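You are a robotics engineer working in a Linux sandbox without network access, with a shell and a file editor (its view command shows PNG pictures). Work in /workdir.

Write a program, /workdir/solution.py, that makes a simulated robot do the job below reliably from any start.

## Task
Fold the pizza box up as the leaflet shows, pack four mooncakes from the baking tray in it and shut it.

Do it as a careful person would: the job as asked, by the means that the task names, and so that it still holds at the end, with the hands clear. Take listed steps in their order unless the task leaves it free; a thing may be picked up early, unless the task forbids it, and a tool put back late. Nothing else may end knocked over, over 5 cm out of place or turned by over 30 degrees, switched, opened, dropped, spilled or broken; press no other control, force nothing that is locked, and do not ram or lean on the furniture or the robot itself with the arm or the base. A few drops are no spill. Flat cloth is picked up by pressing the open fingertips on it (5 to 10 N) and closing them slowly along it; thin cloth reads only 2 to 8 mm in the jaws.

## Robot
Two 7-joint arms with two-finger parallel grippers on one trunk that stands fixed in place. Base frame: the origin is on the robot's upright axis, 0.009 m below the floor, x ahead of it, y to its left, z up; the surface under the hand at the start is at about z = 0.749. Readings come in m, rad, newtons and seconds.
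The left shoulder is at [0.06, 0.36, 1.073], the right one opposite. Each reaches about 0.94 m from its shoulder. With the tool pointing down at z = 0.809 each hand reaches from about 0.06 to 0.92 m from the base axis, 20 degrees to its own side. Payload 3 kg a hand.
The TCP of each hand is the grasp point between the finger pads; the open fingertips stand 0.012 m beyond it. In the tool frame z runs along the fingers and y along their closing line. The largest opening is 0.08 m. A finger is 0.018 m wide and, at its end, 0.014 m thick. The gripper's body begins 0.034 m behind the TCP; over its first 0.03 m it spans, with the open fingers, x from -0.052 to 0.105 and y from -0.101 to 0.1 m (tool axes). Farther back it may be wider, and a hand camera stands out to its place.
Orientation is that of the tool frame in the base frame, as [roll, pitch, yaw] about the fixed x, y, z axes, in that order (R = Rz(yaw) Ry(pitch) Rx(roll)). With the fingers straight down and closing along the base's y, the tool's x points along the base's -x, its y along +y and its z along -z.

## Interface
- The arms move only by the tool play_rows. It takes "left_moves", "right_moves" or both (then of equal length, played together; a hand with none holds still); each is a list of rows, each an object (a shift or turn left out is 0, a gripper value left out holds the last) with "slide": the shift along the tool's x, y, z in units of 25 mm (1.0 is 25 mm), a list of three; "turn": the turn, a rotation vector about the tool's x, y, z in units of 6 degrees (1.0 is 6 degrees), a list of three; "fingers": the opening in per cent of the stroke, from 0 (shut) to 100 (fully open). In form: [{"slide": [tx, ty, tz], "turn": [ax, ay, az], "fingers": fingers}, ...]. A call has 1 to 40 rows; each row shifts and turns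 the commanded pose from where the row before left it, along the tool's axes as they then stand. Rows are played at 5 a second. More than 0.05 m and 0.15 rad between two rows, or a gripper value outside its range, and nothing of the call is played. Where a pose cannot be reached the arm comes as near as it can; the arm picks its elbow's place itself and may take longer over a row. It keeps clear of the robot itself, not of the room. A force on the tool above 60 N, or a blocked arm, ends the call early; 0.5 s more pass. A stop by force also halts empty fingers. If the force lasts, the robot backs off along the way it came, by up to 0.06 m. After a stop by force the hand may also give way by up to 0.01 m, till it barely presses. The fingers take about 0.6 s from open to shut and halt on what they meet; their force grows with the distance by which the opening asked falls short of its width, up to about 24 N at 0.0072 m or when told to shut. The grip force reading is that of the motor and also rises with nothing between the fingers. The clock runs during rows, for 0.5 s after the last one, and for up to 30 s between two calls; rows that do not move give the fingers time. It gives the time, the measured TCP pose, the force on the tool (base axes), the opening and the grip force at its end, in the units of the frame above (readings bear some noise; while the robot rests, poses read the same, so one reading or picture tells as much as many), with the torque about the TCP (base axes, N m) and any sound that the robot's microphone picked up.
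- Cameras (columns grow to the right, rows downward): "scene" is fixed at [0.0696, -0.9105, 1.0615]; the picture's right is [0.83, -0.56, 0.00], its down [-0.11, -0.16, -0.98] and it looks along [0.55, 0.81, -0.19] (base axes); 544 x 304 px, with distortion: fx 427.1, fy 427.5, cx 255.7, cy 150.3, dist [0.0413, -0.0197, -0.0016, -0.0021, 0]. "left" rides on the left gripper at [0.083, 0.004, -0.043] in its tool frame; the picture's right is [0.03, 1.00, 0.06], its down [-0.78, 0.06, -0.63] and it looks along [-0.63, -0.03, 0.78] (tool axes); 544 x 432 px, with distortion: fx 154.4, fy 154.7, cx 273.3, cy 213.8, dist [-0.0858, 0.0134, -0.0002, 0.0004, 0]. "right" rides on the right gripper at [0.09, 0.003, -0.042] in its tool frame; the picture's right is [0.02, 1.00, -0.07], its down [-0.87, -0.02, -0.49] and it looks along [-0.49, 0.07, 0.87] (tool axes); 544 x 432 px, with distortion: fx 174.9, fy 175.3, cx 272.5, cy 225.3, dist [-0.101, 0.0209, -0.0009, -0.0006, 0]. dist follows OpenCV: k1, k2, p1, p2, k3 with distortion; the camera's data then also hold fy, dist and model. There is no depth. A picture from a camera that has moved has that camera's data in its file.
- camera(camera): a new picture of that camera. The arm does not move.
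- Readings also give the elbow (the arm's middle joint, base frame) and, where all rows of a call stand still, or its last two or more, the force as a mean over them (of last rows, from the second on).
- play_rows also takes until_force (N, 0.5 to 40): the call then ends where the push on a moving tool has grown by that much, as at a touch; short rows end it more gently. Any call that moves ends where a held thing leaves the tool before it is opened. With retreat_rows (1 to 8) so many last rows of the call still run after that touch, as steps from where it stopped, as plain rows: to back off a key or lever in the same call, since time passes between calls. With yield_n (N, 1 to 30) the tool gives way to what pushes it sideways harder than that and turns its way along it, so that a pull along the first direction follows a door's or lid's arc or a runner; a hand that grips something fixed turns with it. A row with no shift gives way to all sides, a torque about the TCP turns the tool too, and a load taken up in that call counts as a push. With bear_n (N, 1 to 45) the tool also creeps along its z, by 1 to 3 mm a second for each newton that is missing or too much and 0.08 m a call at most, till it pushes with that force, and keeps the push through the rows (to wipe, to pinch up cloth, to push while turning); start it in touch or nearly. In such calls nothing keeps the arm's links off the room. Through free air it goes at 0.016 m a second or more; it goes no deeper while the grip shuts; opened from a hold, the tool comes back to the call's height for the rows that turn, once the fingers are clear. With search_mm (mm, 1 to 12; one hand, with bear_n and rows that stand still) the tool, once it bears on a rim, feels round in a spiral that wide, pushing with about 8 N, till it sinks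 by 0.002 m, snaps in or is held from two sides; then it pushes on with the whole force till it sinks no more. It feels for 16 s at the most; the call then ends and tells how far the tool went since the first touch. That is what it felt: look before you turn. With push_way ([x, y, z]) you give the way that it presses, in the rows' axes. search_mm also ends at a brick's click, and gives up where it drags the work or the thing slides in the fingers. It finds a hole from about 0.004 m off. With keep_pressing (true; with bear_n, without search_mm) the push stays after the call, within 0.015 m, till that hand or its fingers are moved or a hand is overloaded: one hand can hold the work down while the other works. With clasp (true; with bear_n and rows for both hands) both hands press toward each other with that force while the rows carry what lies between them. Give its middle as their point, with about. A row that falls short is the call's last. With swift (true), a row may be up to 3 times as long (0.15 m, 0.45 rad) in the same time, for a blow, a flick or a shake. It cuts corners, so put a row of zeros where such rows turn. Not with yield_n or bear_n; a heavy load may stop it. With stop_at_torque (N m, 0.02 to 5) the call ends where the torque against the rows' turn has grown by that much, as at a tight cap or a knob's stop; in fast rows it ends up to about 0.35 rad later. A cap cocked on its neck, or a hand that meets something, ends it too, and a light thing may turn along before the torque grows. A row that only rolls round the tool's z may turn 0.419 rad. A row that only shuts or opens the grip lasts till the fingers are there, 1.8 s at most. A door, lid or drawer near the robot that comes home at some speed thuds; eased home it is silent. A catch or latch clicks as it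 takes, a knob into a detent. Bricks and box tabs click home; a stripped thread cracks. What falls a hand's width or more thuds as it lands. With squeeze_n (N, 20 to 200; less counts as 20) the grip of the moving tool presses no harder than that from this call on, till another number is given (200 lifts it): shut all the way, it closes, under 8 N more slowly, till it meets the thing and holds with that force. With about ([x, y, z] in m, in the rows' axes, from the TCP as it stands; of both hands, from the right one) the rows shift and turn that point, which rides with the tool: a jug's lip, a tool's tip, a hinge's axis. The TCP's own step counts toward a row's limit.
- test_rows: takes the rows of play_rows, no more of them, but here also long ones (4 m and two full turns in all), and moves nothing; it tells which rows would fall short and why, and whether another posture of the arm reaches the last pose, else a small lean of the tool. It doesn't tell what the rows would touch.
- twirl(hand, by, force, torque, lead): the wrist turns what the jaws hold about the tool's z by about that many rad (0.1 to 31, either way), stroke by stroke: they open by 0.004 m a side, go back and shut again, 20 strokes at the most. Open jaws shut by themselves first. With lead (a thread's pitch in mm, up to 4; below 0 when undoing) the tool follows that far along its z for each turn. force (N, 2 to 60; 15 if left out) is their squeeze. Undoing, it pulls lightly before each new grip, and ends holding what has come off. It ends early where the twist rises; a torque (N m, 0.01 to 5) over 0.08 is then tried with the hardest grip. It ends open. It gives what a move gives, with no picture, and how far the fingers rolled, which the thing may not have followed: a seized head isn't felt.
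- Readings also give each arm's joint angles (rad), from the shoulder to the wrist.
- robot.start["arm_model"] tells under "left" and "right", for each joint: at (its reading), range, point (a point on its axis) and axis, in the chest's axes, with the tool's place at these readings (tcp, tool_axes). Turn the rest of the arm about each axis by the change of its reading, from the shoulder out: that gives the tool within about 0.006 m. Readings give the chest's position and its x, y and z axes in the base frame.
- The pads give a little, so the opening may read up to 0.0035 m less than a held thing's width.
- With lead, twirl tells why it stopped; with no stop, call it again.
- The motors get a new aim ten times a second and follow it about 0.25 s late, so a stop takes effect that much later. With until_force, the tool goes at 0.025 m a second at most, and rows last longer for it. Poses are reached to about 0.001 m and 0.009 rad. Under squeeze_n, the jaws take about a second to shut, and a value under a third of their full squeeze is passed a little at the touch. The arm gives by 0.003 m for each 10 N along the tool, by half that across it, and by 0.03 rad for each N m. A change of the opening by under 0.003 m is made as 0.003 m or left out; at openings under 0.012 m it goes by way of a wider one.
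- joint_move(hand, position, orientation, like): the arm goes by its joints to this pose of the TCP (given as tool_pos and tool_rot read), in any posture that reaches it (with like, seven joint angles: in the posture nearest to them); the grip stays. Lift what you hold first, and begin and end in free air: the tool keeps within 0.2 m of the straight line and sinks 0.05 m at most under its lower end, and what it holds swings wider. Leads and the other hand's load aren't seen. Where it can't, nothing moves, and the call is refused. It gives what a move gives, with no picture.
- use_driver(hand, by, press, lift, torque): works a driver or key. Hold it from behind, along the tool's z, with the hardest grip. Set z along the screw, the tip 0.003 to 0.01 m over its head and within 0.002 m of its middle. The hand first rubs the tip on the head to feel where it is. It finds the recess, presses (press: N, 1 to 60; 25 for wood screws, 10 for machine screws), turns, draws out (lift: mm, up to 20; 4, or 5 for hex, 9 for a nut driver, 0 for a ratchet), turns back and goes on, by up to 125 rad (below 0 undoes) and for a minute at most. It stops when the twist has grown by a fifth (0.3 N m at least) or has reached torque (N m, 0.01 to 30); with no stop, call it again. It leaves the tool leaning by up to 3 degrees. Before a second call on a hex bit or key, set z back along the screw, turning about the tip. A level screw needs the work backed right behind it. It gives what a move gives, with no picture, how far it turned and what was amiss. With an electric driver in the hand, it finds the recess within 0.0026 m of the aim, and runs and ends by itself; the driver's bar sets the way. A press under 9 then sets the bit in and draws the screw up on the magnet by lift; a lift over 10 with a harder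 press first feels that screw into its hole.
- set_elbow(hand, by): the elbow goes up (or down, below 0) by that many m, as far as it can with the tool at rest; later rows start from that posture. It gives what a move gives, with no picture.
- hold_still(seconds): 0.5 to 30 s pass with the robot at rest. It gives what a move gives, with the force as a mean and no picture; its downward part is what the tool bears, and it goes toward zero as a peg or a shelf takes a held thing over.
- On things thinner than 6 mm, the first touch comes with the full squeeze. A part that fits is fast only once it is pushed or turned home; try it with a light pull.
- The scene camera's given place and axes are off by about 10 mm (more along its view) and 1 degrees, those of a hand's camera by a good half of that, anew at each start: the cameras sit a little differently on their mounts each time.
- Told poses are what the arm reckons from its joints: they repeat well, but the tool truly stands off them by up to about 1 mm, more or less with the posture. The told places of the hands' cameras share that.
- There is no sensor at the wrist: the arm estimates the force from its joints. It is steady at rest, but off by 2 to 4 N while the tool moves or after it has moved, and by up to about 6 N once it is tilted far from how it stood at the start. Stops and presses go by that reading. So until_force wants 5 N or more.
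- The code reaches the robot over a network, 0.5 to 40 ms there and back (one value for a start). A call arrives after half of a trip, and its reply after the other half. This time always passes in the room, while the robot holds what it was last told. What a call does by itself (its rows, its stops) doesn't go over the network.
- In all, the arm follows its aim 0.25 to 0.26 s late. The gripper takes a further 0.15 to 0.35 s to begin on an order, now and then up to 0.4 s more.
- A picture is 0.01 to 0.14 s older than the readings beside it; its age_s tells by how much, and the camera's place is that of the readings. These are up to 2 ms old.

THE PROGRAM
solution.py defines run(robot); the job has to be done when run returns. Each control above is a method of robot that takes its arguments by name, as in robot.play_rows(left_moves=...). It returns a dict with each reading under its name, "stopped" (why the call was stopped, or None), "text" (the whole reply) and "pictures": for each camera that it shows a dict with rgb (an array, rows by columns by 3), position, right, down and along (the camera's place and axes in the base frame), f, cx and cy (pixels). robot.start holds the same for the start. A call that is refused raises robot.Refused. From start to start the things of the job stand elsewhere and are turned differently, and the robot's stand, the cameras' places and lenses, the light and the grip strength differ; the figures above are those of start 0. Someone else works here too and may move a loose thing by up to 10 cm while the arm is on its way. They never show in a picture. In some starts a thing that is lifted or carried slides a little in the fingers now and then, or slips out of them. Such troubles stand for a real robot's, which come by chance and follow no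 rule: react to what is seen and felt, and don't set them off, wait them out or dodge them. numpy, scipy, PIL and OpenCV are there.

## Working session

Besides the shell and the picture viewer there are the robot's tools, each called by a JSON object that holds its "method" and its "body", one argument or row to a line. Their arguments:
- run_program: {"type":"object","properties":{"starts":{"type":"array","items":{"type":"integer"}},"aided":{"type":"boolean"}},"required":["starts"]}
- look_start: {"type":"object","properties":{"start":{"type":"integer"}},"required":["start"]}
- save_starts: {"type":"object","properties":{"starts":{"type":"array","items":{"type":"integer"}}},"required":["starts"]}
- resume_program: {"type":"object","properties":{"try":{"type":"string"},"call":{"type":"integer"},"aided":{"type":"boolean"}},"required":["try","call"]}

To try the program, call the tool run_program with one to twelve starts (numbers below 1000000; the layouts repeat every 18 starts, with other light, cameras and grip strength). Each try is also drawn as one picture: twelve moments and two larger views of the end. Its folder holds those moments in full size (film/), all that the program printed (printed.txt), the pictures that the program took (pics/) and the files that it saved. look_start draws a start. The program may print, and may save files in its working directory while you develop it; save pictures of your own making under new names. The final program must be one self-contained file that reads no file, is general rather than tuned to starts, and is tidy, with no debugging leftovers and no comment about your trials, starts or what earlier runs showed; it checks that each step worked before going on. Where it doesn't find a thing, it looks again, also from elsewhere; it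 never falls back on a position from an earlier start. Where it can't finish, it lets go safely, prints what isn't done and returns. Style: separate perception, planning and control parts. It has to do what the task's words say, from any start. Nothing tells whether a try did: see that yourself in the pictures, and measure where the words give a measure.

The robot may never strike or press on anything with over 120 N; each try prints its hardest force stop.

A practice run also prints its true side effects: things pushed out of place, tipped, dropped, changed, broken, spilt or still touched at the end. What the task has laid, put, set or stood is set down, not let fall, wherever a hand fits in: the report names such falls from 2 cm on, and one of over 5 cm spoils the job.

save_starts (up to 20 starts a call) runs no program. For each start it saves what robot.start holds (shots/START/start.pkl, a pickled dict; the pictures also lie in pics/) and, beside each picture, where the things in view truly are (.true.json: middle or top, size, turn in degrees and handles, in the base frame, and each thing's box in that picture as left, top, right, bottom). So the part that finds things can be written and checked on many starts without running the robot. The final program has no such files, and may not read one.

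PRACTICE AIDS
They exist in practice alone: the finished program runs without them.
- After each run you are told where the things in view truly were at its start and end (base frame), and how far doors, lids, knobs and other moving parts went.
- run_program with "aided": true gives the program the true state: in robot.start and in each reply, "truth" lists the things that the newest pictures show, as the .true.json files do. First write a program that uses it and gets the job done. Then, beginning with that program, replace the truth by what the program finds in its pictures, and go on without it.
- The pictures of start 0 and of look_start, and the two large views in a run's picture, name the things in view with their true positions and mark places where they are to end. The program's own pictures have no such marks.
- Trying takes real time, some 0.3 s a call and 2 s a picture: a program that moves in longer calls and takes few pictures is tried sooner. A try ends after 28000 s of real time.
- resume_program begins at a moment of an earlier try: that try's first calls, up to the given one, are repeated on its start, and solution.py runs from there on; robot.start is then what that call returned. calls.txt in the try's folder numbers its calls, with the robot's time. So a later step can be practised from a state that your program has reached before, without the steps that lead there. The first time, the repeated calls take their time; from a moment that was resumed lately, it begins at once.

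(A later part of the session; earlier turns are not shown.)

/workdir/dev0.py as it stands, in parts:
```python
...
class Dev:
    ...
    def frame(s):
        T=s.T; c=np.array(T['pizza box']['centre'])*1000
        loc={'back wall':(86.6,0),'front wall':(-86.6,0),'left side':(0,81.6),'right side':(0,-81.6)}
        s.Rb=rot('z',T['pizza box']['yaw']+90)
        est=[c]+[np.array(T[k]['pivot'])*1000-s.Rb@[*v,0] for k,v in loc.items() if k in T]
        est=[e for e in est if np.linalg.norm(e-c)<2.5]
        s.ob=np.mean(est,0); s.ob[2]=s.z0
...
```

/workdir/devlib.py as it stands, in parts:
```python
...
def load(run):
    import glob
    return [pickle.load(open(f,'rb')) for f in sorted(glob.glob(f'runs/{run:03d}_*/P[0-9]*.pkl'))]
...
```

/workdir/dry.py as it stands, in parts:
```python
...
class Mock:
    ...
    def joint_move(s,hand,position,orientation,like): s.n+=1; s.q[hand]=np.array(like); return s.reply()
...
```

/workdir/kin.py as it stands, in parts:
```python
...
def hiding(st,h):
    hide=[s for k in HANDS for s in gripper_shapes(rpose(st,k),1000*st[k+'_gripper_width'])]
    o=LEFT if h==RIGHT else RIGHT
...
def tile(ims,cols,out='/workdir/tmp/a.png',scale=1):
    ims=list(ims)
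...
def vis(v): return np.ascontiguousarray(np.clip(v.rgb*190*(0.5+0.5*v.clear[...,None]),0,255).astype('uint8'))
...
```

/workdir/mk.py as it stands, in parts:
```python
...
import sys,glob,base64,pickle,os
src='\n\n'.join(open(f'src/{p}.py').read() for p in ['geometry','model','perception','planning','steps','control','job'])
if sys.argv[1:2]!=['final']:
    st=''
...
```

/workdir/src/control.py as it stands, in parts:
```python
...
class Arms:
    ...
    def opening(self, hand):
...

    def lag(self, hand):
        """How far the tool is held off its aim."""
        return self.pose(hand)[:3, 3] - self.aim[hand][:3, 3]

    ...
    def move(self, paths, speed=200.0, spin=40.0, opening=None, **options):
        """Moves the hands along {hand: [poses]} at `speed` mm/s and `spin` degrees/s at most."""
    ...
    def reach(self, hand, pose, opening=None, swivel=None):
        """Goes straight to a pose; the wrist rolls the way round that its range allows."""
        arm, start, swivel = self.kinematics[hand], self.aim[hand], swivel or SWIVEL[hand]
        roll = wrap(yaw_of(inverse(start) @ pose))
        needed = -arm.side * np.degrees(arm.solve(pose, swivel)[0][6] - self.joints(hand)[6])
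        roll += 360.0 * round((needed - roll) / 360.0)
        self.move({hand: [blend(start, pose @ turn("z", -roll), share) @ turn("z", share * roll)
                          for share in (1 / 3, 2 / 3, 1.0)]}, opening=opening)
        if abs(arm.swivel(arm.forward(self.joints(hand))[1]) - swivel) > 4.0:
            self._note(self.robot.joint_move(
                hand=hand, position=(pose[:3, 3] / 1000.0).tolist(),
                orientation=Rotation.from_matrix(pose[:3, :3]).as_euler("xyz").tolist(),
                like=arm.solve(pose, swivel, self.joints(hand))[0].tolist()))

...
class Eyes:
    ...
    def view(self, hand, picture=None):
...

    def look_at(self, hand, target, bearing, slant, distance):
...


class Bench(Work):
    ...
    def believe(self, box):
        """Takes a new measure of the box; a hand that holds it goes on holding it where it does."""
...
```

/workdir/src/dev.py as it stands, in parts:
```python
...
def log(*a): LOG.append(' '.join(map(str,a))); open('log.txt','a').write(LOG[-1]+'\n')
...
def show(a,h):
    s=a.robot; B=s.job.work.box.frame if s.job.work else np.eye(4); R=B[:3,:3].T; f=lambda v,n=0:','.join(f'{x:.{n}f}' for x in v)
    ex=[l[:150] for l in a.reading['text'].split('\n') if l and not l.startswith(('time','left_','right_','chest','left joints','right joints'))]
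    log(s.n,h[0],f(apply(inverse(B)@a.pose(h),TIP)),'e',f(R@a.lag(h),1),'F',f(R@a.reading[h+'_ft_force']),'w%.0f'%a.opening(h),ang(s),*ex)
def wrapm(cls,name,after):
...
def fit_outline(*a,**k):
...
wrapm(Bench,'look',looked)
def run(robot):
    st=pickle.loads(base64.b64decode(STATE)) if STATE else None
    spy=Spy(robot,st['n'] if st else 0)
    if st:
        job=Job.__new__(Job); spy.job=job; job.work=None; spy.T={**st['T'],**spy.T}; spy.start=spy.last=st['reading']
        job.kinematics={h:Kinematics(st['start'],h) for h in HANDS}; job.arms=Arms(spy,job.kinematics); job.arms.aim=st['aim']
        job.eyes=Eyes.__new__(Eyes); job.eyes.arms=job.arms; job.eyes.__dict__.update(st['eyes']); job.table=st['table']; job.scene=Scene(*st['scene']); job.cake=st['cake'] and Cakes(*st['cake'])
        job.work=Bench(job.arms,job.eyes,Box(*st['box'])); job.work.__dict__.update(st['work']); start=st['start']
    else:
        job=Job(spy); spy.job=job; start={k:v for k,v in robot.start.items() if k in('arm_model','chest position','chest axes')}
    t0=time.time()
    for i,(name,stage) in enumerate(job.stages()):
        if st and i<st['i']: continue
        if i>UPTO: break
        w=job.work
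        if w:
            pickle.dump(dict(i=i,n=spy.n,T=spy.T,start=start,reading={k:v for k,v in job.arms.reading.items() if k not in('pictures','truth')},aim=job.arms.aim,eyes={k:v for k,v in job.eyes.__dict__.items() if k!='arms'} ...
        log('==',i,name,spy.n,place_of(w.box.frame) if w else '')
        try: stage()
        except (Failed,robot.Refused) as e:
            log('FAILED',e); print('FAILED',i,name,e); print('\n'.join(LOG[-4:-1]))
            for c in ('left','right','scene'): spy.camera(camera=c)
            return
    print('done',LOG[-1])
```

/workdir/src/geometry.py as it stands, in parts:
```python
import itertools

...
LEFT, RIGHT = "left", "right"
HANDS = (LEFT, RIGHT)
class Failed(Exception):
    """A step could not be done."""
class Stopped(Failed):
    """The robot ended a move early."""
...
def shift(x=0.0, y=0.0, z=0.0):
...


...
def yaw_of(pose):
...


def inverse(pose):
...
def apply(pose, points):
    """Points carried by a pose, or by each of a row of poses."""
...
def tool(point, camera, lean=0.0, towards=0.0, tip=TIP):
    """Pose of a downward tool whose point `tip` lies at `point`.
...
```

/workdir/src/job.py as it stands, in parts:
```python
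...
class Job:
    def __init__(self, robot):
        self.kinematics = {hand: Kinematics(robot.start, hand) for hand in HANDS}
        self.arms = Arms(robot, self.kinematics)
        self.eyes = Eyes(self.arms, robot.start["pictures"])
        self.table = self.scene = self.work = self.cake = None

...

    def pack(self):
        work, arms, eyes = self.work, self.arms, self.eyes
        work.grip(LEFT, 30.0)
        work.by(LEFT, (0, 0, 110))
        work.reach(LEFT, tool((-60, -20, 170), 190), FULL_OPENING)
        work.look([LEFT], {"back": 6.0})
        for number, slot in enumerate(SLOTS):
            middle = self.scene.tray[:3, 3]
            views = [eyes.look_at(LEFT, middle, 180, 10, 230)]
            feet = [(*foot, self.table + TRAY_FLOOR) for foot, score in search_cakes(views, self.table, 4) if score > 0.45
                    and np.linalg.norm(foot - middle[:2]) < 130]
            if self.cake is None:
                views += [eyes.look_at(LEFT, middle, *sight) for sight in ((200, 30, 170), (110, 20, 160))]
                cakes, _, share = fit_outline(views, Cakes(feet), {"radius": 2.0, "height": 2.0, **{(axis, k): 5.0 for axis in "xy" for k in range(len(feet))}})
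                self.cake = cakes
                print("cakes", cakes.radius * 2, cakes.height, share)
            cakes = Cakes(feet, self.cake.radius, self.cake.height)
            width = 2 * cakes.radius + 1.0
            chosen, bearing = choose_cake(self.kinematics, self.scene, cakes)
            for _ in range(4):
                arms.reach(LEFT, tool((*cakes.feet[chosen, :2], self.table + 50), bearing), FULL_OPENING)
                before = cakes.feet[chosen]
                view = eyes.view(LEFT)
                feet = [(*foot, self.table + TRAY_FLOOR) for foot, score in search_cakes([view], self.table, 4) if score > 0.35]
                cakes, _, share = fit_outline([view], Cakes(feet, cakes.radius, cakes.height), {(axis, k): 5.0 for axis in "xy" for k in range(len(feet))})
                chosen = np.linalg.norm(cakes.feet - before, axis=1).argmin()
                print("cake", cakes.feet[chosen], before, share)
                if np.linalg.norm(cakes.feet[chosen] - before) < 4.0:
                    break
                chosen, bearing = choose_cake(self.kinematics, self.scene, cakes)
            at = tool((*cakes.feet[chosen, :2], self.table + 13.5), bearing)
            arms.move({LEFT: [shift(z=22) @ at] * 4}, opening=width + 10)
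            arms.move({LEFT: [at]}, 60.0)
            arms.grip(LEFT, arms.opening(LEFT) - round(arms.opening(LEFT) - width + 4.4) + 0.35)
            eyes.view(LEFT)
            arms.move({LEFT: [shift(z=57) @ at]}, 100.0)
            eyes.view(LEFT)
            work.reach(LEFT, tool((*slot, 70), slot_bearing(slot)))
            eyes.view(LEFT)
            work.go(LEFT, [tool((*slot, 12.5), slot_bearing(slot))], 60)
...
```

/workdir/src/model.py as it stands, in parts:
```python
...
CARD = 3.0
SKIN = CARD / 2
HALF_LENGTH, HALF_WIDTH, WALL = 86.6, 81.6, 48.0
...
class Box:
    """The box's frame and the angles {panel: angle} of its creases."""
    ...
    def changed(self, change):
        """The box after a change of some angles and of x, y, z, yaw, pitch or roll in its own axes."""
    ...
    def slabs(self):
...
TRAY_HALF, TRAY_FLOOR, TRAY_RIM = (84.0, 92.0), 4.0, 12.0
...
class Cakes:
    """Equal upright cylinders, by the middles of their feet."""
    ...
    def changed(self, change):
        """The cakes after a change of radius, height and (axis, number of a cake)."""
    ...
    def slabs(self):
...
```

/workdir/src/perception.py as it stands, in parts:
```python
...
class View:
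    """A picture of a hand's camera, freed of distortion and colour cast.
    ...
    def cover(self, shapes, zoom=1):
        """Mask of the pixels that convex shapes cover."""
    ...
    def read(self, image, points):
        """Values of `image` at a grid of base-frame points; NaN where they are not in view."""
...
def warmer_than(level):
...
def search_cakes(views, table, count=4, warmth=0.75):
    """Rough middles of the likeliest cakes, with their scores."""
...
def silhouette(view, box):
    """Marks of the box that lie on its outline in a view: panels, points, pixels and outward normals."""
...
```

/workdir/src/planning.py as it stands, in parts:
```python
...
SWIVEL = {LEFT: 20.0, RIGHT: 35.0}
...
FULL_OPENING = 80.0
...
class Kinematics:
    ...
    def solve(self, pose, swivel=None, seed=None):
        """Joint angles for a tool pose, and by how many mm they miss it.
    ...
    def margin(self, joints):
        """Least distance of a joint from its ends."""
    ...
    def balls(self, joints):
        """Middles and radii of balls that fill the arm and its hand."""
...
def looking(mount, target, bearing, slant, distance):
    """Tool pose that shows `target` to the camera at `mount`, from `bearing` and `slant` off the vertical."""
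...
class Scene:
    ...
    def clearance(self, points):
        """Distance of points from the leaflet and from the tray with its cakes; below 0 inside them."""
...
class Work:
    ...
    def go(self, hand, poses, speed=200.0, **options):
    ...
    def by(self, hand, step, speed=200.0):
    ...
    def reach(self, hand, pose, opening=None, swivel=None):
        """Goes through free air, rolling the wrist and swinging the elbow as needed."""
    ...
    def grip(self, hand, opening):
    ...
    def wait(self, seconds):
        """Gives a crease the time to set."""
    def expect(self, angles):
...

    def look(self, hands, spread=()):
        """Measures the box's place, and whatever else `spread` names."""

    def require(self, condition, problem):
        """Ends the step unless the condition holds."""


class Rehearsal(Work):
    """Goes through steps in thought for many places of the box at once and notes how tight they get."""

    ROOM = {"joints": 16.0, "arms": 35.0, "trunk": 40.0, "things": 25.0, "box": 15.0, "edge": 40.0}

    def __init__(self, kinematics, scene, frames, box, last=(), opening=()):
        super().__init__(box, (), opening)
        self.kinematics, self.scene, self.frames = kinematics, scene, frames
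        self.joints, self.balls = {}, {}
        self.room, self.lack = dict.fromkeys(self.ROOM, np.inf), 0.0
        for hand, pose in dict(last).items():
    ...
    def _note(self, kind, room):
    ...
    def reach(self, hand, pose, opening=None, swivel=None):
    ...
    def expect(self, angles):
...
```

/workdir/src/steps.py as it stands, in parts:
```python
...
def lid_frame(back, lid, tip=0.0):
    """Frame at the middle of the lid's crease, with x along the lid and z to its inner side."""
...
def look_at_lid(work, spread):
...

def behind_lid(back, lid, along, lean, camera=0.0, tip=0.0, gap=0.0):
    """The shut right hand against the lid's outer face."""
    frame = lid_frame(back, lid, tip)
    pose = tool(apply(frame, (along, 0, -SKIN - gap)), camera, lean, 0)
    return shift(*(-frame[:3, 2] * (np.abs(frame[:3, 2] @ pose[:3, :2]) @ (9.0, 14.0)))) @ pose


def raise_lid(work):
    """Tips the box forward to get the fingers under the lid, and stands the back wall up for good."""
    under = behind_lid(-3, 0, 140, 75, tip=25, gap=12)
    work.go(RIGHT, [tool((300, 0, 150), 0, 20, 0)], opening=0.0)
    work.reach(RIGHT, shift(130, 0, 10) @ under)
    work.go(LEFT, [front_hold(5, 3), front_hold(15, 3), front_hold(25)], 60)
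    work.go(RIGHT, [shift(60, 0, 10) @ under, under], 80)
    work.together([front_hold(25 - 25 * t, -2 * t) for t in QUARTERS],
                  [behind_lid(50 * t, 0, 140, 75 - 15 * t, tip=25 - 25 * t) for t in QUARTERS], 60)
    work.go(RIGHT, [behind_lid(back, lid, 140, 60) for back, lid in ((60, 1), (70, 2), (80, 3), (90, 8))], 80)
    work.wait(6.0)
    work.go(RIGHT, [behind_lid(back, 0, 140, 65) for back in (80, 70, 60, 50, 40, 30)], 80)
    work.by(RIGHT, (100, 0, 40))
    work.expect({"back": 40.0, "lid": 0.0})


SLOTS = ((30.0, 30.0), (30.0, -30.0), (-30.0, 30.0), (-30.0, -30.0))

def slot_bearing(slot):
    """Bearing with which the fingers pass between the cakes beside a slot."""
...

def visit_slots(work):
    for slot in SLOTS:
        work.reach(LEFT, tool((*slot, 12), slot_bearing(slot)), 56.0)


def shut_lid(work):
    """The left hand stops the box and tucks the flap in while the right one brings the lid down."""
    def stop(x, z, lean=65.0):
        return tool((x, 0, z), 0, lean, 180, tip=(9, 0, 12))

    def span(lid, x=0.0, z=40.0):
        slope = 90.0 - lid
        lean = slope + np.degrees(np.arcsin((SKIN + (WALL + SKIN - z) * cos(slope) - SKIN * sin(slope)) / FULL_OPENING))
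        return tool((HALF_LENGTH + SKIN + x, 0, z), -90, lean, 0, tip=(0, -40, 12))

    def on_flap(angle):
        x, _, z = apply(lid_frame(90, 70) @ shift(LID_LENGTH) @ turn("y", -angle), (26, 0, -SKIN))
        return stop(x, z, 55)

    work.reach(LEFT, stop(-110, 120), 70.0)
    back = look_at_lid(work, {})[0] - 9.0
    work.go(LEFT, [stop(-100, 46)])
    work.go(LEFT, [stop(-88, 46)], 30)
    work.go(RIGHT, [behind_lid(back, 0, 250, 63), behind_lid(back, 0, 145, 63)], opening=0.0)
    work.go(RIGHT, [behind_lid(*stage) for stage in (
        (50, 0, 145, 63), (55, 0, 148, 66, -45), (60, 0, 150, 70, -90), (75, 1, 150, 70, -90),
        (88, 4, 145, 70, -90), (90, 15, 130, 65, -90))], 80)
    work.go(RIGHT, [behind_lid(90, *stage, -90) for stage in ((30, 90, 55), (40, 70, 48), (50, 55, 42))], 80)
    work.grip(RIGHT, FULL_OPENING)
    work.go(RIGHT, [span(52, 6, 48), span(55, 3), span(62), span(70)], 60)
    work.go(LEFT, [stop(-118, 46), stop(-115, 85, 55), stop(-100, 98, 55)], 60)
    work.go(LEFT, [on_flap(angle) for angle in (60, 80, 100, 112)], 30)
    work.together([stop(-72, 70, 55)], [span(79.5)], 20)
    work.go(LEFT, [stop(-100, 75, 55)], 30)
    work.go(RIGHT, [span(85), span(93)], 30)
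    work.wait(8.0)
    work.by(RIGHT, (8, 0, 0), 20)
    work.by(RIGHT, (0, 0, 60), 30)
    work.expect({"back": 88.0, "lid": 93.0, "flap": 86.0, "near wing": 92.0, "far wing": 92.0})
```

```bash
cd /workdir && cat >> kin.py <<'E'
def pviews(d,ns=None):
    out=[]
    for f in sorted(glob.glob(f'/workdir/runs/{d}*/P[0-9]*.pkl')):
        if ns is not None and int(f[-7:-4]) not in ns: continue
        p=pickle.load(open(f,'rb')); (h,pic),=p['pictures'].items()
        if h=='scene': continue
        v=View(pic,p['mounts'][h],hiding(p['state'],h)); v.hand=h; v.n=p['n']; v.raw=pic; v.truth=p.get('truth',[]); v.state=p['state']; v.T={t['name'].replace('pizza box ',''):t for t in v.truth}; v.box=p['box'] and Box(*p['box']); out.append(v)
    return out
def draw(v,model,im=None):
    im=vis(v) if im is None else im
    for x,y in silhouette(v,model)[2]: cv2.circle(im,(int(round(x)),int(round(y))),0,(0,255,0),1)
    return im
E
cat > tmp/q.py <<'E'
from kin import *
V=pviews('057',(228,231,234,239,303,311))
z=736.2
feet=[(*f,z+4) for f,s in search_cakes(V[:1],z)]
c,d,sh=fit_outline(V[:3],Cakes(feet),{"radius": 2.0, "height": 2.0, **{(axis, k): 5.0 for axis in "xy" for k in range(4)}}); print(c.radius*2,c.height,sh,d['radius'])
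print(search_cakes(V[4:5],z),search_cakes(V[5:6],z))
tile([draw(v,c)[80:440,120:560] for v in V],3)
E
./q tmp/q.py
```

```text
47.31323287802713 18.291972252821413 0.7936772046589018 0.10508958781574962
[(array([ 518., -184.]), np.float32(0.4672662)), (array([ 474., -252.]), np.float32(0.42258126)), (array([ 594., -280.]), np.float32(0.30741668)), (array([ 554., -292.]), np.float32(0.17529902))] [(array([482., 172.]), np.float32(0.28694648)), (array([362., 140.]), np.float32(0.28453022)), (array([418., 196.]), np.float32(0.2582445)), (array([150., 204.]), np.float32(0.22785848))]
```

View /workdir/tmp/a.png

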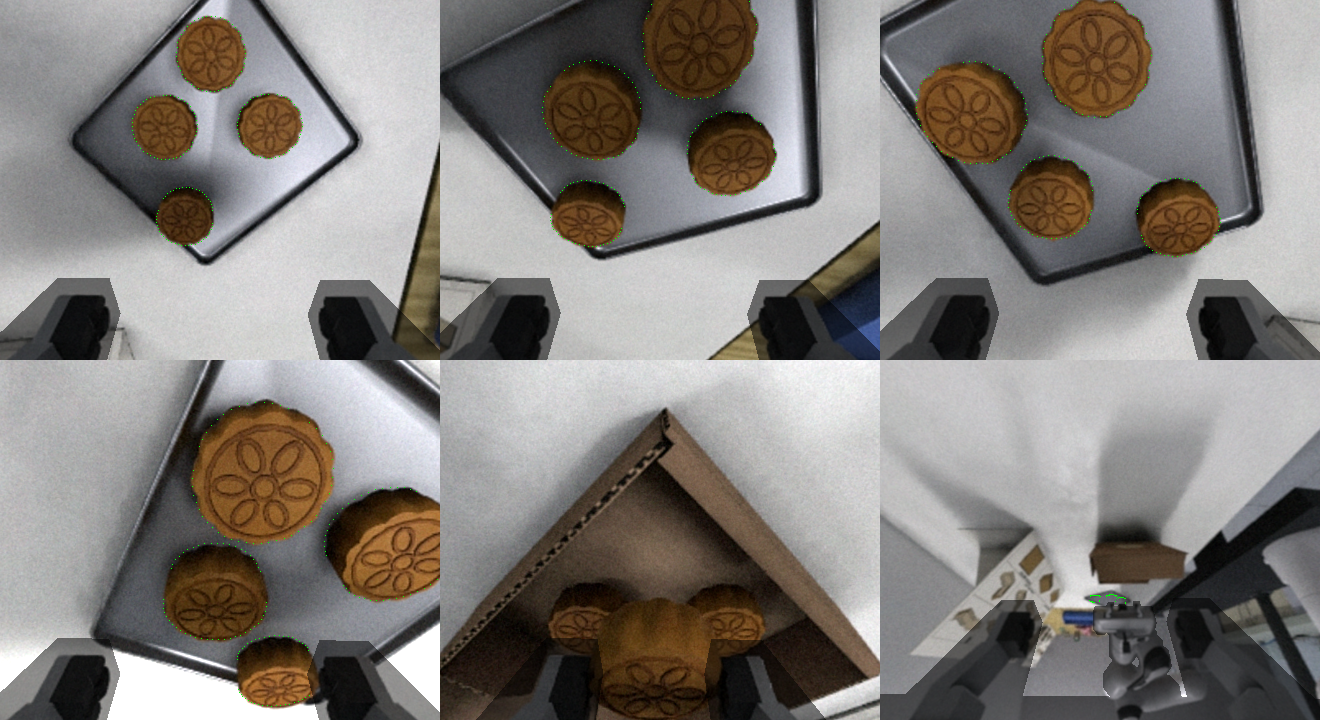

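```bash
cd /workdir && cat > ed.py <<'E'
def rep(f,a,b,n=1):
    p=f'/workdir/src/{f}.py'; s=open(p).read(); assert s.count(a)>=1 and (n==0 or s.count(a)==n),(f,a[:60],s.count(a)); open(p,'w').write(s.replace(a,b))
def cut(f,a,z,b):
    "replace from a up to (not including) z; z None = end"
    p=f'/workdir/src/{f}.py'; s=open(p).read(); assert s.count(a)==1,(f,a[:60],s.count(a)); i=s.index(a); j=len(s) if z is None else s.index(z,i+1); open(p,'w').write(s[:i]+b+s[j:])
def add(f,b):
    open(f'/workdir/src/{f}.py','a').write(b)
E
cp -r src old/src_057 && cat > tmp/q.py <<'E'
from ed import *
rep('steps','''(88, 4, 145, 70, -90), (90, 15, 130, 65, -90))], 80)
    work.go(RIGHT, [behind_lid(90, *stage, -90) for stage in ((30, 90, 55), (40, 70, 48), (50, 55, 42))], 80)
    work.grip(RIGHT, FULL_OPENING)
    work.go(RIGHT, [span(52, 6, 48), span(55, 3), span(62), span(70)], 60)
''','''(88, 4, 145, 70, -90), (90, 10, 110, 68, -90), (90, 16, 70, 62, -90), (90, 22, 44, 57, -90))], 80)
    work.grip(RIGHT, FULL_OPENING)
    work.go(RIGHT, [span(36, 8, 45), span(45, 3), span(55), span(62), span(70)], 60)
''')
cut('steps','def visit_slots','def shut_lid','''def cake_hold(slot, z):
    return tool((*slot, z), slot_bearing(slot))


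def visit_slots(work):
    for slot in SLOTS:
        work.reach(LEFT, cake_hold(slot, CARD + CAKE_GRIP), 56.0)


def choose_grip(arm, scene, cakes, wanted):
    """The left hand's pose on that one of the wanted cakes where arm and fingers have most room."""
    poses = np.array([tool(foot + (0.0, 0.0, CAKE_GRIP), bearing) for foot in wanted for bearing in range(40, 231, 10)])
    joints, miss = arm.solve(poses, SWIVEL[LEFT])
    middles, radii = arm.balls(joints)
    others = np.abs(apply(inverse(poses), cakes.feet)[..., :2])
    gaps = np.linalg.norm((np.abs(others - (0.0, cakes.radius + 12.5)) - (9.0, 8.0)).clip(0), axis=2) - cakes.radius
    gaps[others.max(axis=2) < 1.0] = np.inf
    rooms = np.array([(arm.margin(joints) - miss) / 16.0, (scene.clearance(middles) - radii).min(axis=1) / 25.0,
                      gaps.min(axis=1) / 12.0])
    return poses[(((1.0 - rooms).clip(0) ** 2).sum(axis=0) + 0.0005 * np.abs(yaw_of(poses) % 360 - 160)).argmin()]


''')
rep('steps','SLOTS = (','CAKE_GRIP = 9.5\nSLOTS = (')
add('perception','''

def search_box(views, box, spread):
    """The box, changed within about `spread`, whose shape covers the brown of the views best."""
    browns = [warmer_than(box.warmth)(view) * view.clear for view in views]
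    middle, width = np.zeros(len(spread)), np.array(list(spread.values()))
    chance = np.random.default_rng(0)
    for _ in range(9):
        trials = middle + width * chance.normal(size=(160, len(spread)))
        shapes = [box.changed(dict(zip(spread, trial))).slabs() for trial in trials]
        scores = [sum(np.sum(brown * view.cover(slabs)) for view, brown in zip(views, browns)) for slabs in shapes]
        best = trials[np.argsort(scores)[-20:]]
        middle, width = best.mean(axis=0), 0.8 * best.std(axis=0) + 0.2 * width
    return box.changed(dict(zip(spread, middle)))
''')
cut('control','    def look(self, hands','    def require','''    def look(self, hands, spread=()):
        views = [self.eyes.view(hand) for hand in hands]
        narrow = {"x": 3.0, "y": 3.0, "yaw": 1.5, **dict(spread)}
        box, _, share = fit_outline(views, self.box, narrow)
        if share < 0.6:
            for hand in hands:
                self.by(hand, (0, 0, 60))
                views.append(self.eyes.view(hand))
                self.by(hand, (0, 0, -60))
            wide = {name: 3.0 * size for name, size in narrow.items()}
            if not self.slip:
                wide.update(x=50.0, y=50.0, yaw=12.0)
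            box, _, share = fit_outline(views, search_box(views, self.box, wide), narrow)
        self.require(share > 0.45, "the box does not look as it should")
        self.believe(box)

''')
rep('control','''    def lag(self''','''    def squeeze(self, hand):
        return self.reading[hand + "_finger_force"]

    def lag(self''')
add('control','''

class Packer:
    """Takes the cakes into the box with the left hand."""

    def __init__(self, work, scene):
        self.work, self.scene, self.arms, self.eyes = work, scene, work.arms, work.eyes
        self.table = work.box.frame[2, 3]
        self.size = ()
        self.gap = None

    def _in_box(self, point):
        return np.abs(apply(inverse(self.work.box.frame), point)[:2]).max() < HALF_WIDTH

    def _foot(self, middle):
        point = np.array([*middle, self.table])
        in_tray = np.all(np.abs(apply(inverse(self.scene.tray), point)[:2]) < TRAY_HALF)
        return point + (0.0, 0.0, TRAY_FLOOR * in_tray + CARD * self._in_box(point))

    def _see(self, views, spread=()):
        """The cakes that the views show, or None."""
        feet = [self._foot(middle) for middle, score in search_cakes(views[:1], self.table) if score > 0.4]
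        spread = {**{(axis, number): 5.0 for axis in "xy" for number in range(len(feet))}, **dict(spread)}
        return fit_outline(views, Cakes(feet, *self.size), spread)[0] if feet else None

    def _loose(self, cakes):
        return [foot for foot in (cakes.feet if cakes else ()) if not self._in_box(foot)]

    def packed(self):
        """Places, in the box's frame, of the cakes that lie in it."""
        work = self.work
        work.reach(LEFT, looking(self.eyes.mounts[LEFT], (0, 0, 0), 180, 12, 210), FULL_OPENING)
        work.look([LEFT], {"back": 6.0})
        cakes = self._see([self.eyes.view(LEFT)])
        return [apply(inverse(work.box.frame), foot)[:2] for foot in (cakes.feet if cakes else ()) if self._in_box(foot)]

    def find(self):
        """Looks for cakes outside the box: on the tray first, then on the way from it to the box."""
        tray, box = self.scene.tray[:3, 3], apply(self.work.box.frame, (-120, 0, 0))
        for share, bearing in ((0.0, 180), (0.5, 150), (1.0, 110), (0.0, 120)):
            views = [self.eyes.look_at(LEFT, tray + share * (box - tray), bearing, 10, 230)]
            cakes = self._see(views)
            if self._loose(cakes) and not self.size:
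                middle = np.mean(self._loose(cakes), axis=0)
                views += [self.eyes.look_at(LEFT, middle, *sight) for sight in ((200, 30, 170), (110, 20, 160))]
                cakes = self._see(views, {"radius": 2.0, "height": 2.0})
                self.size, self.gap = (cakes.radius, cakes.height), 2 * cakes.radius - 3.0
            if self._loose(cakes):
                return cakes
        raise Failed("no further cake was found")

    def approach(self, cakes):
        """Comes over a cake until it lies still under the fingers; gives the pose that grips it."""
        for _ in range(5):
            pose = choose_grip(self.arms.kinematics[LEFT], self.scene, cakes, self._loose(cakes))
            self.arms.reach(LEFT, shift(z=36) @ pose, 2 * cakes.radius + 11.0)
            cakes = self._see([self.eyes.view(LEFT)])
            for foot in self._loose(cakes):
                off = (foot - pose[:3, 3])[:2]
                if np.linalg.norm(off) < 5.0:
                    return shift(*off) @ pose
            self.arms.move({LEFT: [shift(z=100) @ pose]})
            cakes = self.find()
        raise Failed("no cake lay where it had been seen")

    def take(self, pose):
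        """Grips a cake no harder than needed: the gap is narrowed from try to try until the fingers feel it."""
        arms = self.arms
        arms.move({LEFT: [shift(z=20) @ pose, pose]}, 60.0)
        for _ in range(4):
            arms.grip(LEFT, arms.opening(LEFT) - round(arms.opening(LEFT) - self.gap) + 0.35)
            if arms.squeeze(LEFT) > 1.3:
                return
            arms.grip(LEFT, self.gap + 11.0)
            self.gap -= 1.0
        self.gap += 4.0
        raise Stopped("the fingers did not feel the cake")

    def put(self, slot):
        work = self.work
        hold = cake_hold(slot, 0.0)
        outside = shift(-140.0 - slot[0]) @ hold
        self.arms.move({LEFT: [shift(z=36) @ self.arms.aim[LEFT]]}, 80.0)
        work.reach(LEFT, shift(z=48) @ outside)
        work.go(LEFT, [shift(z=70) @ outside, shift(z=70) @ hold], 150)
        work.go(LEFT, [cake_hold(slot, CARD + CAKE_GRIP)], 60)

    def let_go(self):
        arms = self.arms
        arms.grip(LEFT, self.gap + 10.0)
        arms.move({LEFT: [shift(z=self.table + 100.0 - arms.aim[LEFT][2, 3]) @ arms.aim[LEFT]]}, 100.0)

    def pack(self):
        for _ in range(2 * len(SLOTS) + 1):
            packed = self.packed()
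            if len(packed) == len(SLOTS):
                return
            slot = max(SLOTS, key=lambda slot: min([np.linalg.norm(place - slot) for place in packed] + [54.0]))
            pose = self.approach(self.find())
            with contextlib.suppress(Stopped):
                self.take(pose)
                self.put(slot)
            self.let_go()
        raise Failed("not all cakes have come into the box")
''')
rep('geometry','import itertools','import contextlib\nimport itertools')
cut('job','    def pack(self)',None,'''    def pack(self):
        self.work.grip(LEFT, 30.0)
        self.work.by(LEFT, (0, 0, 110))
        Packer(self.work, self.scene).pack()

    def check(self):
        work = self.work
        work.by(RIGHT, (150, 0, 60))
        work.by(LEFT, (-20, 0, 50))
        work.reach(LEFT, tool((-60, -120, 150), 240, 15, 240), FULL_OPENING)
        work.look([LEFT], {"back": 3.0, "lid": 6.0})

    def let_go(self):
        """Sets down what the hands hold, opens them and lifts them clear."""
        arms = self.arms
        for hand in HANDS:
            with contextlib.suppress(Failed):
                arms.grip(hand, min(arms.opening(hand) + 20.0, FULL_OPENING))
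                arms.move({hand: [shift(z=40) @ arms.aim[hand] @ shift(z=-60)]}, 60.0)


def run(robot):
    job = Job(robot)
    stages = job.stages()
    for number, (_, stage) in enumerate(stages):
        try:
            stage()
        except (Failed, robot.Refused) as problem:
            job.let_go()
            print("Stopped: %s.  Not done: %s." % (problem, "; ".join(name for name, _ in stages[number:])))
            return
''')
rep('job','self.work = self.cake = None','self.work = None')
rep('dev',"; job.cake=st['cake'] and Cakes(*st['cake'])","")
rep('dev',"cake=job.cake and (job.cake.feet,job.cake.radius,job.cake.height),","")
rep('dev',"'w%.0f'%a.opening(h),","'w%.1f/%.1f'%(a.opening(h),a.squeeze(h)) if 38<a.opening(h)<54 and h==LEFT else 'w%.0f'%a.opening(h),")
rep('dev',"def run(robot):","""_see=Packer._see
def see(p,views,*a):
    c=_see(p,views,*a); s=p.arms.robot; T=np.array([t['centre'] for t in s.cakes]).reshape(-1,3)*1000
    log(s.n,'CAKES',c and '%.2f D%.1f h%.1f'%(FIT[2],2*c.radius,c.height),s.cakes[:1] and s.cakes[0]['size'],len(T),'scores',*['%.2f'%x[1] for x in search_cakes(views[:1],p.table)],'err',*['%.1f'%np.linalg.norm((T-f)[:,:2],axis=1).min() for f in (c.feet if c and len(T) else ())])
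    return c
Packer._see=see
def run(robot):""")
E
./q tmp/q.py && ./mk.py 99 057_start9 13
```

```text
resume 057_start9 220
```

{"method": "resume_program", "body": {
  "try": "057_start9",
  "call": 220,
  "aided": true
}}

```text
start 9: the program ran to its end; ended at 447 s after 7 calls; force stops 0; side effects: none; picture: runs/058_start9/film.png
truly, at the start (base frame, m): pizza box middle [0.528, -0.246, 0.737], turned -156.0 degrees; mooncake middle [0.431, 0.164, 0.75], turned 68.0 degrees; pizza box inside top [0.529, -0.248, 0.739], turned -156.0 degrees; mooncake middle [0.48, 0.209, 0.75], turned 2.0 degrees; mooncake middle [0.558, 0.143, 0.75], turned 84.0 degrees; mooncake middle [0.482, 0.13, 0.75], turned -38.0 degrees; baking tray middle [0.493, 0.169, 0.742], turned -137.0 degrees; pizza box left side middle [0.625, -0.204, 0.737], turned to 0.0 degrees (shut 90.0, open 0.0); pizza box front wall middle [0.484, -0.144, 0.737], turned to -0.0 degrees (shut 90.0, open 0.0); pizza box left front ear middle [0.58, -0.101, 0.737], turned to -0.0 degrees (shut 90.0, open 0.0); pizza box wall top middle [0.473, -0.119, 0.737], turned to -0.0 degrees (shut 90.0, open 0.0); pizza box inner wall middle [0.462, -0.095, 0.737], turned to 0.0 degrees (shut 90.0, open 0.0); pizza box back wall middle [0.572, -0.348, 0.737], turned to -0.0 degrees (shut 90.0, open 0.0); pizza box left back ear middle [0.669, -0.305, 0.737], turned to 0.0 degrees (shut 90.0, open 0.0); box leaflet middle [0.82, -0.121, 0.868], turned -82.0 degrees; pizza box right side middle [0.431, -0.288, 0.737], turned to 0.0 degrees (shut 90.0, open 0.0)
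truly, at the end (base frame, m): pizza box middle [0.504, -0.225, 0.737], turned -170.0 degrees; mooncake middle [0.431, 0.164, 0.75], turned 68.0 degrees; pizza box inside top [0.504, -0.227, 0.739], turned -170.0 degrees; mooncake middle [0.48, 0.209, 0.75], turned 2.0 degrees; mooncake middle [0.558, 0.143, 0.75], turned 84.0 degrees; mooncake middle [0.482, 0.13, 0.75], turned -38.0 degrees; pizza box lid flap middle [0.547, -0.468, 0.892], turned to 53.4 degrees (shut 90.0, open 0.0); pizza box left back ear middle [0.573, -0.299, 0.762], turned to 86.7 degrees (shut 90.0, open 0.0); pizza box right back ear middle [0.465, -0.317, 0.761], turned to 87.1 degrees (shut 90.0, open 0.0); pizza box back wall middle [0.522, -0.328, 0.753], turned to 40.0 degrees (shut 90.0, open 0.0); pizza box left side middle [0.585, -0.211, 0.761], turned to 88.7 degrees (shut 90.0, open 0.0); pizza box right side middle [0.424, -0.239, 0.761], turned to 90.6 degrees (shut 90.0, open 0.0); pizza box wall top middle [0.49, -0.143, 0.786], turned to 80.8 degrees (shut 90.0, open 0.0); pizza box inner wall middle [0.491, -0.146, 0.763], turned to 98.2 degrees (shut 90.0, open 0.0); pizza box lid middle [0.536, -0.408, 0.821], turned to -0.0 degrees (shut 90.0, open 0.0); pizza box front wall middle [0.489, -0.139, 0.761], turned to 89.5 degrees (shut 90.0, open 0.0)
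truly, parts that move: pizza box left side turns from 90 (shut) to 0 (open) degrees: 0 at the start, 0 to 90 on the way, 88.7 at the end; pizza box front wall turns from 90 (shut) to 0 (open) degrees: -0 at the start, -0 to 90.6 on the way, 89.5 at the end; pizza box left front ear turns from 90 (shut) to 0 (open) degrees: -0 at the start, -0 to 90.1 on the way, 89.6 at the end; pizza box wall top turns from 90 (shut) to 0 (open) degrees: -0 at the start, -0 to 97.2 on the way, 80.8 at the end; pizza box inner wall turns from 90 (shut) to 0 (open) degrees: 0 at the start, 0 to 99.8 on the way, 98.2 at the end; pizza box back wall turns from 90 (shut) to 0 (open) degrees: -0 at the start, -0.1 to 40 on the way, 40 at the end; pizza box left back ear turns from 90 (shut) to 0 (open) degrees: 0 at the start, 0 to 156.6 on the way, 86.7 at the end; pizza box right side turns from 90 (shut) to 0 (open) degrees: 0 at the start, 0 to 90.7 on the way, 90.6 at the end
FAILED 13 pack the cakes it found no way there; nothing moved
221 l -83,9,13 e 0.1,0.0,1.6 F 1,-1,1 w30 #1,-2,1 y0 t0 LBE87 RBE87 LW~94 RW~94 FL53
222 l -83,10,120 e -0.4,0.2,-0.7 F 0,-1,2 w30 #1,-2,1 y0 t0 LBE87 RBE~87 LW~94 RW~94 FL53
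223 l 31,1,127 e -2.4,0.1,0.3 F 1,1,0 w80 #1,-2,1 y0 t0 LBE87 RBE87 BW40 LW~94 RW~94 FL53
```

```bash
cd /workdir && cat > tmp/q.py <<'E'
from ed import *
rep('control','''            self._note(self.robot.joint_move(
                hand=hand, position=(pose[:3, 3] / 1000.0).tolist(),
                orientation=Rotation.from_matrix(pose[:3, :3]).as_euler("xyz").tolist(),
                like=arm.solve(pose, swivel, self.joints(hand))[0].tolist()))''','''            with contextlib.suppress(self.robot.Refused):
                self._note(self.robot.joint_move(
                    hand=hand, position=(pose[:3, 3] / 1000.0).tolist(),
                    orientation=Rotation.from_matrix(pose[:3, :3]).as_euler("xyz").tolist(),
                    like=arm.solve(pose, swivel, self.joints(hand))[0].tolist()))''')
rep('control','''        work.reach(LEFT, looking(self.eyes.mounts[LEFT], (0, 0, 0), 180, 12, 210), FULL_OPENING)
        work.look([LEFT], {"back": 6.0})
''','''        look_inside(work)
''')
rep('steps','''def visit_slots(work):
''','''def look_inside(work):
    work.reach(LEFT, tool((10, 0, 150), 180), FULL_OPENING)
    work.look([LEFT], {"back": 6.0})


def visit_slots(work):
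    look_inside(work)
''')
rep('steps','''    work.expect({"back": 40.0, "lid": 0.0})
''','''    work.expect({"back": 40.0, "lid": 0.0})
    work.require(look_at_lid(work, {})[0] > 25.0, "the back wall does not stay up")
''')
E
./q tmp/q.py && ./mk.py 99 057_start9 13
```

```text
resume 057_start9 220
```

{"method": "resume_program", "body": {
  "try": "057_start9",
  "call": 220,
  "aided": true
}}

```text
start 9: the program ran to its end; ended at 613 s after 110 calls; force stops 0; side effects: none; picture: runs/059_start9/film.png
truly, at the start (base frame, m): pizza box middle [0.528, -0.246, 0.737], turned -156.0 degrees; mooncake middle [0.431, 0.164, 0.75], turned 68.0 degrees; pizza box inside top [0.529, -0.248, 0.739], turned -156.0 degrees; mooncake middle [0.48, 0.209, 0.75], turned 2.0 degrees; mooncake middle [0.558, 0.143, 0.75], turned 84.0 degrees; mooncake middle [0.482, 0.13, 0.75], turned -38.0 degrees; baking tray middle [0.493, 0.169, 0.742], turned -137.0 degrees; pizza box left side middle [0.625, -0.204, 0.737], turned to 0.0 degrees (shut 90.0, open 0.0); pizza box front wall middle [0.484, -0.144, 0.737], turned to -0.0 degrees (shut 90.0, open 0.0); pizza box left front ear middle [0.58, -0.101, 0.737], turned to -0.0 degrees (shut 90.0, open 0.0); pizza box wall top middle [0.473, -0.119, 0.737], turned to -0.0 degrees (shut 90.0, open 0.0); pizza box inner wall middle [0.462, -0.095, 0.737], turned to 0.0 degrees (shut 90.0, open 0.0); pizza box back wall middle [0.572, -0.348, 0.737], turned to -0.0 degrees (shut 90.0, open 0.0); pizza box left back ear middle [0.669, -0.305, 0.737], turned to 0.0 degrees (shut 90.0, open 0.0); box leaflet middle [0.82, -0.121, 0.868], turned -82.0 degrees; pizza box right side middle [0.431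, -0.288, 0.737], turned to 0.0 degrees (shut 90.0, open 0.0)
truly, at the end (base frame, m): pizza box right side middle [0.432, -0.24, 0.761], turned to 90.6 degrees (shut 90.0, open 0.0); pizza box right lid wing middle [0.438, -0.244, 0.763], turned to 94.0 degrees (shut 90.0, open 0.0); pizza box wall top middle [0.498, -0.144, 0.786], turned to 81.2 degrees (shut 90.0, open 0.0); pizza box inner wall middle [0.498, -0.148, 0.763], turned to 98.0 degrees (shut 90.0, open 0.0); pizza box lid middle [0.513, -0.233, 0.782], turned to 94.8 degrees (shut 90.0, open 0.0); pizza box back wall middle [0.527, -0.312, 0.761], turned to 87.5 degrees (shut 90.0, open 0.0); pizza box front wall middle [0.497, -0.141, 0.761], turned to 89.5 degrees (shut 90.0, open 0.0); pizza box lid flap middle [0.499, -0.152, 0.759], turned to 84.7 degrees (shut 90.0, open 0.0); pizza box left side middle [0.592, -0.212, 0.761], turned to 89.6 degrees (shut 90.0, open 0.0); baking tray middle [0.493, 0.169, 0.742], turned -137.0 degrees; box leaflet middle [0.82, -0.121, 0.868], turned -82.0 degrees
truly, parts that move: pizza box left side turns from 90 (shut) to 0 (open) degrees: 0 at the start, 0 to 89.6 on the way, 89.6 at the end; pizza box front wall turns from 90 (shut) to 0 (open) degrees: -0 at the start, -0 to 90.5 on the way, 89.5 at the end; pizza box left front ear turns from 90 (shut) to 0 (open) degrees: -0 at the start, -0 to -0 on the way, -0 at the end; pizza box wall top turns from 90 (shut) to 0 (open) degrees: -0 at the start, -0 to 81.2 on the way, 81.2 at the end; pizza box inner wall turns from 90 (shut) to 0 (open) degrees: 0 at the start, 0 to 99.5 on the way, 98 at the end; pizza box back wall turns from 90 (shut) to 0 (open) degrees: -0 at the start, -0 to 90.6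 on the way, 87.5 at the end; pizza box left back ear turns from 90 (shut) to 0 (open) degrees: 0 at the start, 0 to 90.3 on the way, 89.7 at the end; pizza box right side turns from 90 (shut) to 0 (open) degrees: 0 at the start, 0 to 90.6 on the way, 90.6 at the end
done 330 LOOK 1.00 #-0,-1,1 y-0 BW=86(88)±1 LID=93(95)±1
```

```bash
cd /workdir && cat > lg <<'E'
#!/bin/bash
# lg run from to
sed -n "/== $2 /,/== ${3:-999} /p" /workdir/runs/$1*/log.txt | sed 's/ t0 / /; s/ y-\?0 / /; s/[A-Z]*~-\?[0-9]* \?//g; s/[LR]BE8[5-9] \?//g' | cut -c1-${4:-190}
E
chmod +x lg; ./lg 059 13 14 | grep "CAKES\|LOOK\|FAIL"; ./lg 059 14
```

```text
225 LOOK 0.98 #1,-1,1 BW=39(40)±0
226 CAKES None [0.048, 0.048, 0.021] 4 scores 0.22 0.20 0.19 0.19 err
229 CAKES 0.71 D48.0 h22.0 [0.048, 0.048, 0.021] 4 scores 0.86 0.85 0.84 0.80 err 1.1 0.9 0.1 0.5
235 CAKES 0.77 D47.3 h18.4 [0.048, 0.048, 0.021] 4 scores 0.86 0.85 0.84 0.80 err 0.4 0.7 0.2 0.9
238 CAKES 0.75 D47.3 h18.4 [0.048, 0.048, 0.021] 4 scores 0.76 0.64 0.63 0.39 err 0.8 1.3 0.9
250 LOOK 0.98 #0,-1,1 BW=39(40)±0
251 CAKES 0.82 D47.3 h18.4 [0.048, 0.048, 0.021] 4 scores 0.68 0.22 0.21 0.20 err 0.8
254 CAKES 0.96 D47.3 h18.4 [0.048, 0.048, 0.021] 4 scores 0.86 0.86 0.80 0.20 err 0.7 0.5 0.6
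257 CAKES 0.69 D47.3 h18.4 [0.048, 0.048, 0.021] 4 scores 0.65 0.58 0.27 0.25 err 0.9 0.7
268 LOOK 0.98 #1,-1,1 BW=39(40)±0
269 CAKES 0.84 D47.3 h18.4 [0.048, 0.048, 0.021] 4 scores 0.69 0.67 0.22 0.22 err 0.9 0.4
272 CAKES 0.99 D47.3 h18.4 [0.048, 0.048, 0.021] 4 scores 0.86 0.85 0.19 0.19 err 0.9 0.7
275 CAKES 0.65 D47.3 h18.4 [0.048, 0.048, 0.021] 4 scores 0.62 0.35 0.26 0.12 err 1.2
286 LOOK 0.98 #1,-1,1 BW=39(40)±0
287 CAKES 0.77 D47.3 h18.4 [0.048, 0.048, 0.021] 4 scores 0.73 0.69 0.68 0.21 err 0.6 0.9 0.5
290 CAKES 1.00 D47.3 h18.4 [0.048, 0.048, 0.021] 4 scores 0.86 0.19 0.19 0.12 err 0.5
293 CAKES 0.84 D47.3 h18.4 [0.048, 0.048, 0.021] 4 scores 0.64 0.26 0.25 0.12 err 0.6
305 LOOK 0.96 #1,-1,1 BW=39(40)±0
306 CAKES 0.72 D47.3 h18.4 [0.048, 0.048, 0.021] 4 scores 0.77 0.74 0.70 0.68 err 0.9 0.2 1.3 0.6
== 14 shut the lid 306 [ 505.1 -224.   -80.3]
307 l -114,0,112 e -0.1,0.4,-0.2 F -1,-1,-0 w70 #1,-1,1 LW94 RW94 FL53
309 r 390,51,260 e -0.1,0.5,0.1 F 0,-1,-1 w80 #1,-1,1 BW40 LW94 FL53
311 LOOK 0.95 #1,-0,1 BW=39(40)±1 LID=1(?)±2
312 l -104,0,38 e 0.3,0.2,0.3 F -1,-1,0 w70 #1,-0,1 BW40 LW94 FL53
313 l -91,-0,38 e 0.3,-0.1,-0.0 F -1,-0,-0 w70 #1,-0,1 BW40 LW94 FL53
314 r 259,-0,89 e -0.3,-0.4,0.4 F 2,-2,-4 w0 #1,-0,1 BW40 LW94 RW94 FL53
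315 r 75,0,92 e 0.6,0.3,-0.2 F 2,-2,-0 w0 #2,5,1 y2 LBE90 RBE90 BW90 LID23 LW94 RW94 
316 r 75,-1,91 e 1.1,-0.5,-0.4 F 5,-2,-5 w79 #7,7,22 t14 LBE90 RBE90 BW91 LID23 LW94 RW94 
317 r 53,-0,58 e 0.3,-0.1,-0.5 F 3,-2,-0 w80 #0,7,1 LBE90 RBE90 BW90 LID70 LW94 RW94 FL53
318 l -105,-0,91 e -0.1,-0.1,0.6 F -0,-2,1 w70 #-0,8,1 LBE90 RBE90 BW90 LID69 LW94 RW94 FL53
319 l -75,-1,72 e -1.5,-0.5,-0.1 F -3,-1,0 w70 #1,8,1 LBE90 RBE90 BW89 LID71 LW94 RW94 FL105
320 l -79,0,63 e -1.7,0.3,0.4 F -5,-1,1 w70 #1,8,1 LBE90 RBE90 BW88 LID81 RW94 FL94
320 r 52,0,52 e 1.9,0.3,-0.1 F 8,0,0 w80 #1,8,1 LBE90 RBE90 BW88 LID81 RW94 FL94
321 l -106,-0,69 e -0.4,-0.3,0.9 F -1,1,-0 w70 #-3,7,1 BW86 LID83 RW94 FL91
322 r 48,0,44 e 0.1,0.4,0.6 F 3,-1,2 w80 #-2,8,1 LBE90 RBE90 BW88 LID94 RW94 FL85
323 wait #-3,9,1 LBE90 RBE90 BW88 LID95 RW94 FL85
324 r 55,0,44 e -0.7,0.0,0.5 F -1,1,2 w80 #3,8,1 LBE90 RBE90 BW88 LID95 RW94 FL85
325 r 56,-0,102 e -0.3,-0.4,-1.0 F 0,0,-2 w80 #4,7,1 LBE90 RBE90 BW88 LID95 RW94 FL85
== 15 check 325 [ 504.  -223.8  -80.2]
326 r 207,-0,163 e 0.4,-0.0,-0.6 F -0,0,0 w80 #4,7,1 BW88 LID95 LW93 RW94 FL85
327 l -126,0,117 e -0.9,0.2,-0.4 F -0,-1,0 w70 #4,7,1 BW88 LID95 LW93 RW94 FL85
328 l -61,-119,151 e -0.8,0.7,0.6 F 1,-1,1 w80 #4,7,1 LBE90 RBE90 BW88 LID95 RW94 FL85
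330 LOOK 1.00 #-0,-1,1 BW=86(88)±1 LID=93(95)±1
```

```bash
cd /workdir && cat > tmp/q.py <<'E'
from ed import *
cut('steps','def behind_lid','def raise_lid','''def behind_lid(back, lid, along, lean, camera=0.0, tip=0.0, gap=0.0, corner=0.0):
    """The right hand with a fingertip's edge against the lid's outer face; it rolls about a point of that edge."""
    return tool(apply(lid_frame(back, lid, tip), (along, 0, -SKIN - gap)), camera, lean, 0, tip=(-9, corner, 12))


''')
cut('steps','    work.go(RIGHT, [behind_lid(back, 0, 250, 63)','    work.go(RIGHT, [span(36','''    work.go(RIGHT, [behind_lid(back, 0, along, 63, corner=54) for along in (250, 145)])
    work.go(RIGHT, [behind_lid(*stage, corner=54) for stage in (
        (50, 0, 145, 63), (55, 0, 145, 65, -30), (60, 0, 145, 67, -60), (65, 0, 145, 70, -90), (77, 1, 140, 70, -90),
        (88, 4, 120, 70, -90), (90, 10, 102, 66, -90), (90, 20, 92, 60, -90), (90, 28, 88, 56, -90))], 80)
''')
rep('steps','tool((HALF_LENGTH + SKIN + x, 0, z), -90, lean','tool((HALF_LENGTH + SKIN + x, -9, z), -90, lean')
rep('steps','''[span(85), span(93)], 30)
    work.wait(8.0)
    work.by(RIGHT, (8, 0, 0), 20)
    work.by(RIGHT, (0, 0, 60), 30)''','''[span(85), span(92)], 30)
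    work.wait(8.0)
    work.go(RIGHT, [span(86), span(84, 8), span(84, 10, 100)], 30)''')
E
./q tmp/q.py && ./mk.py
```

```text
(no output)
```

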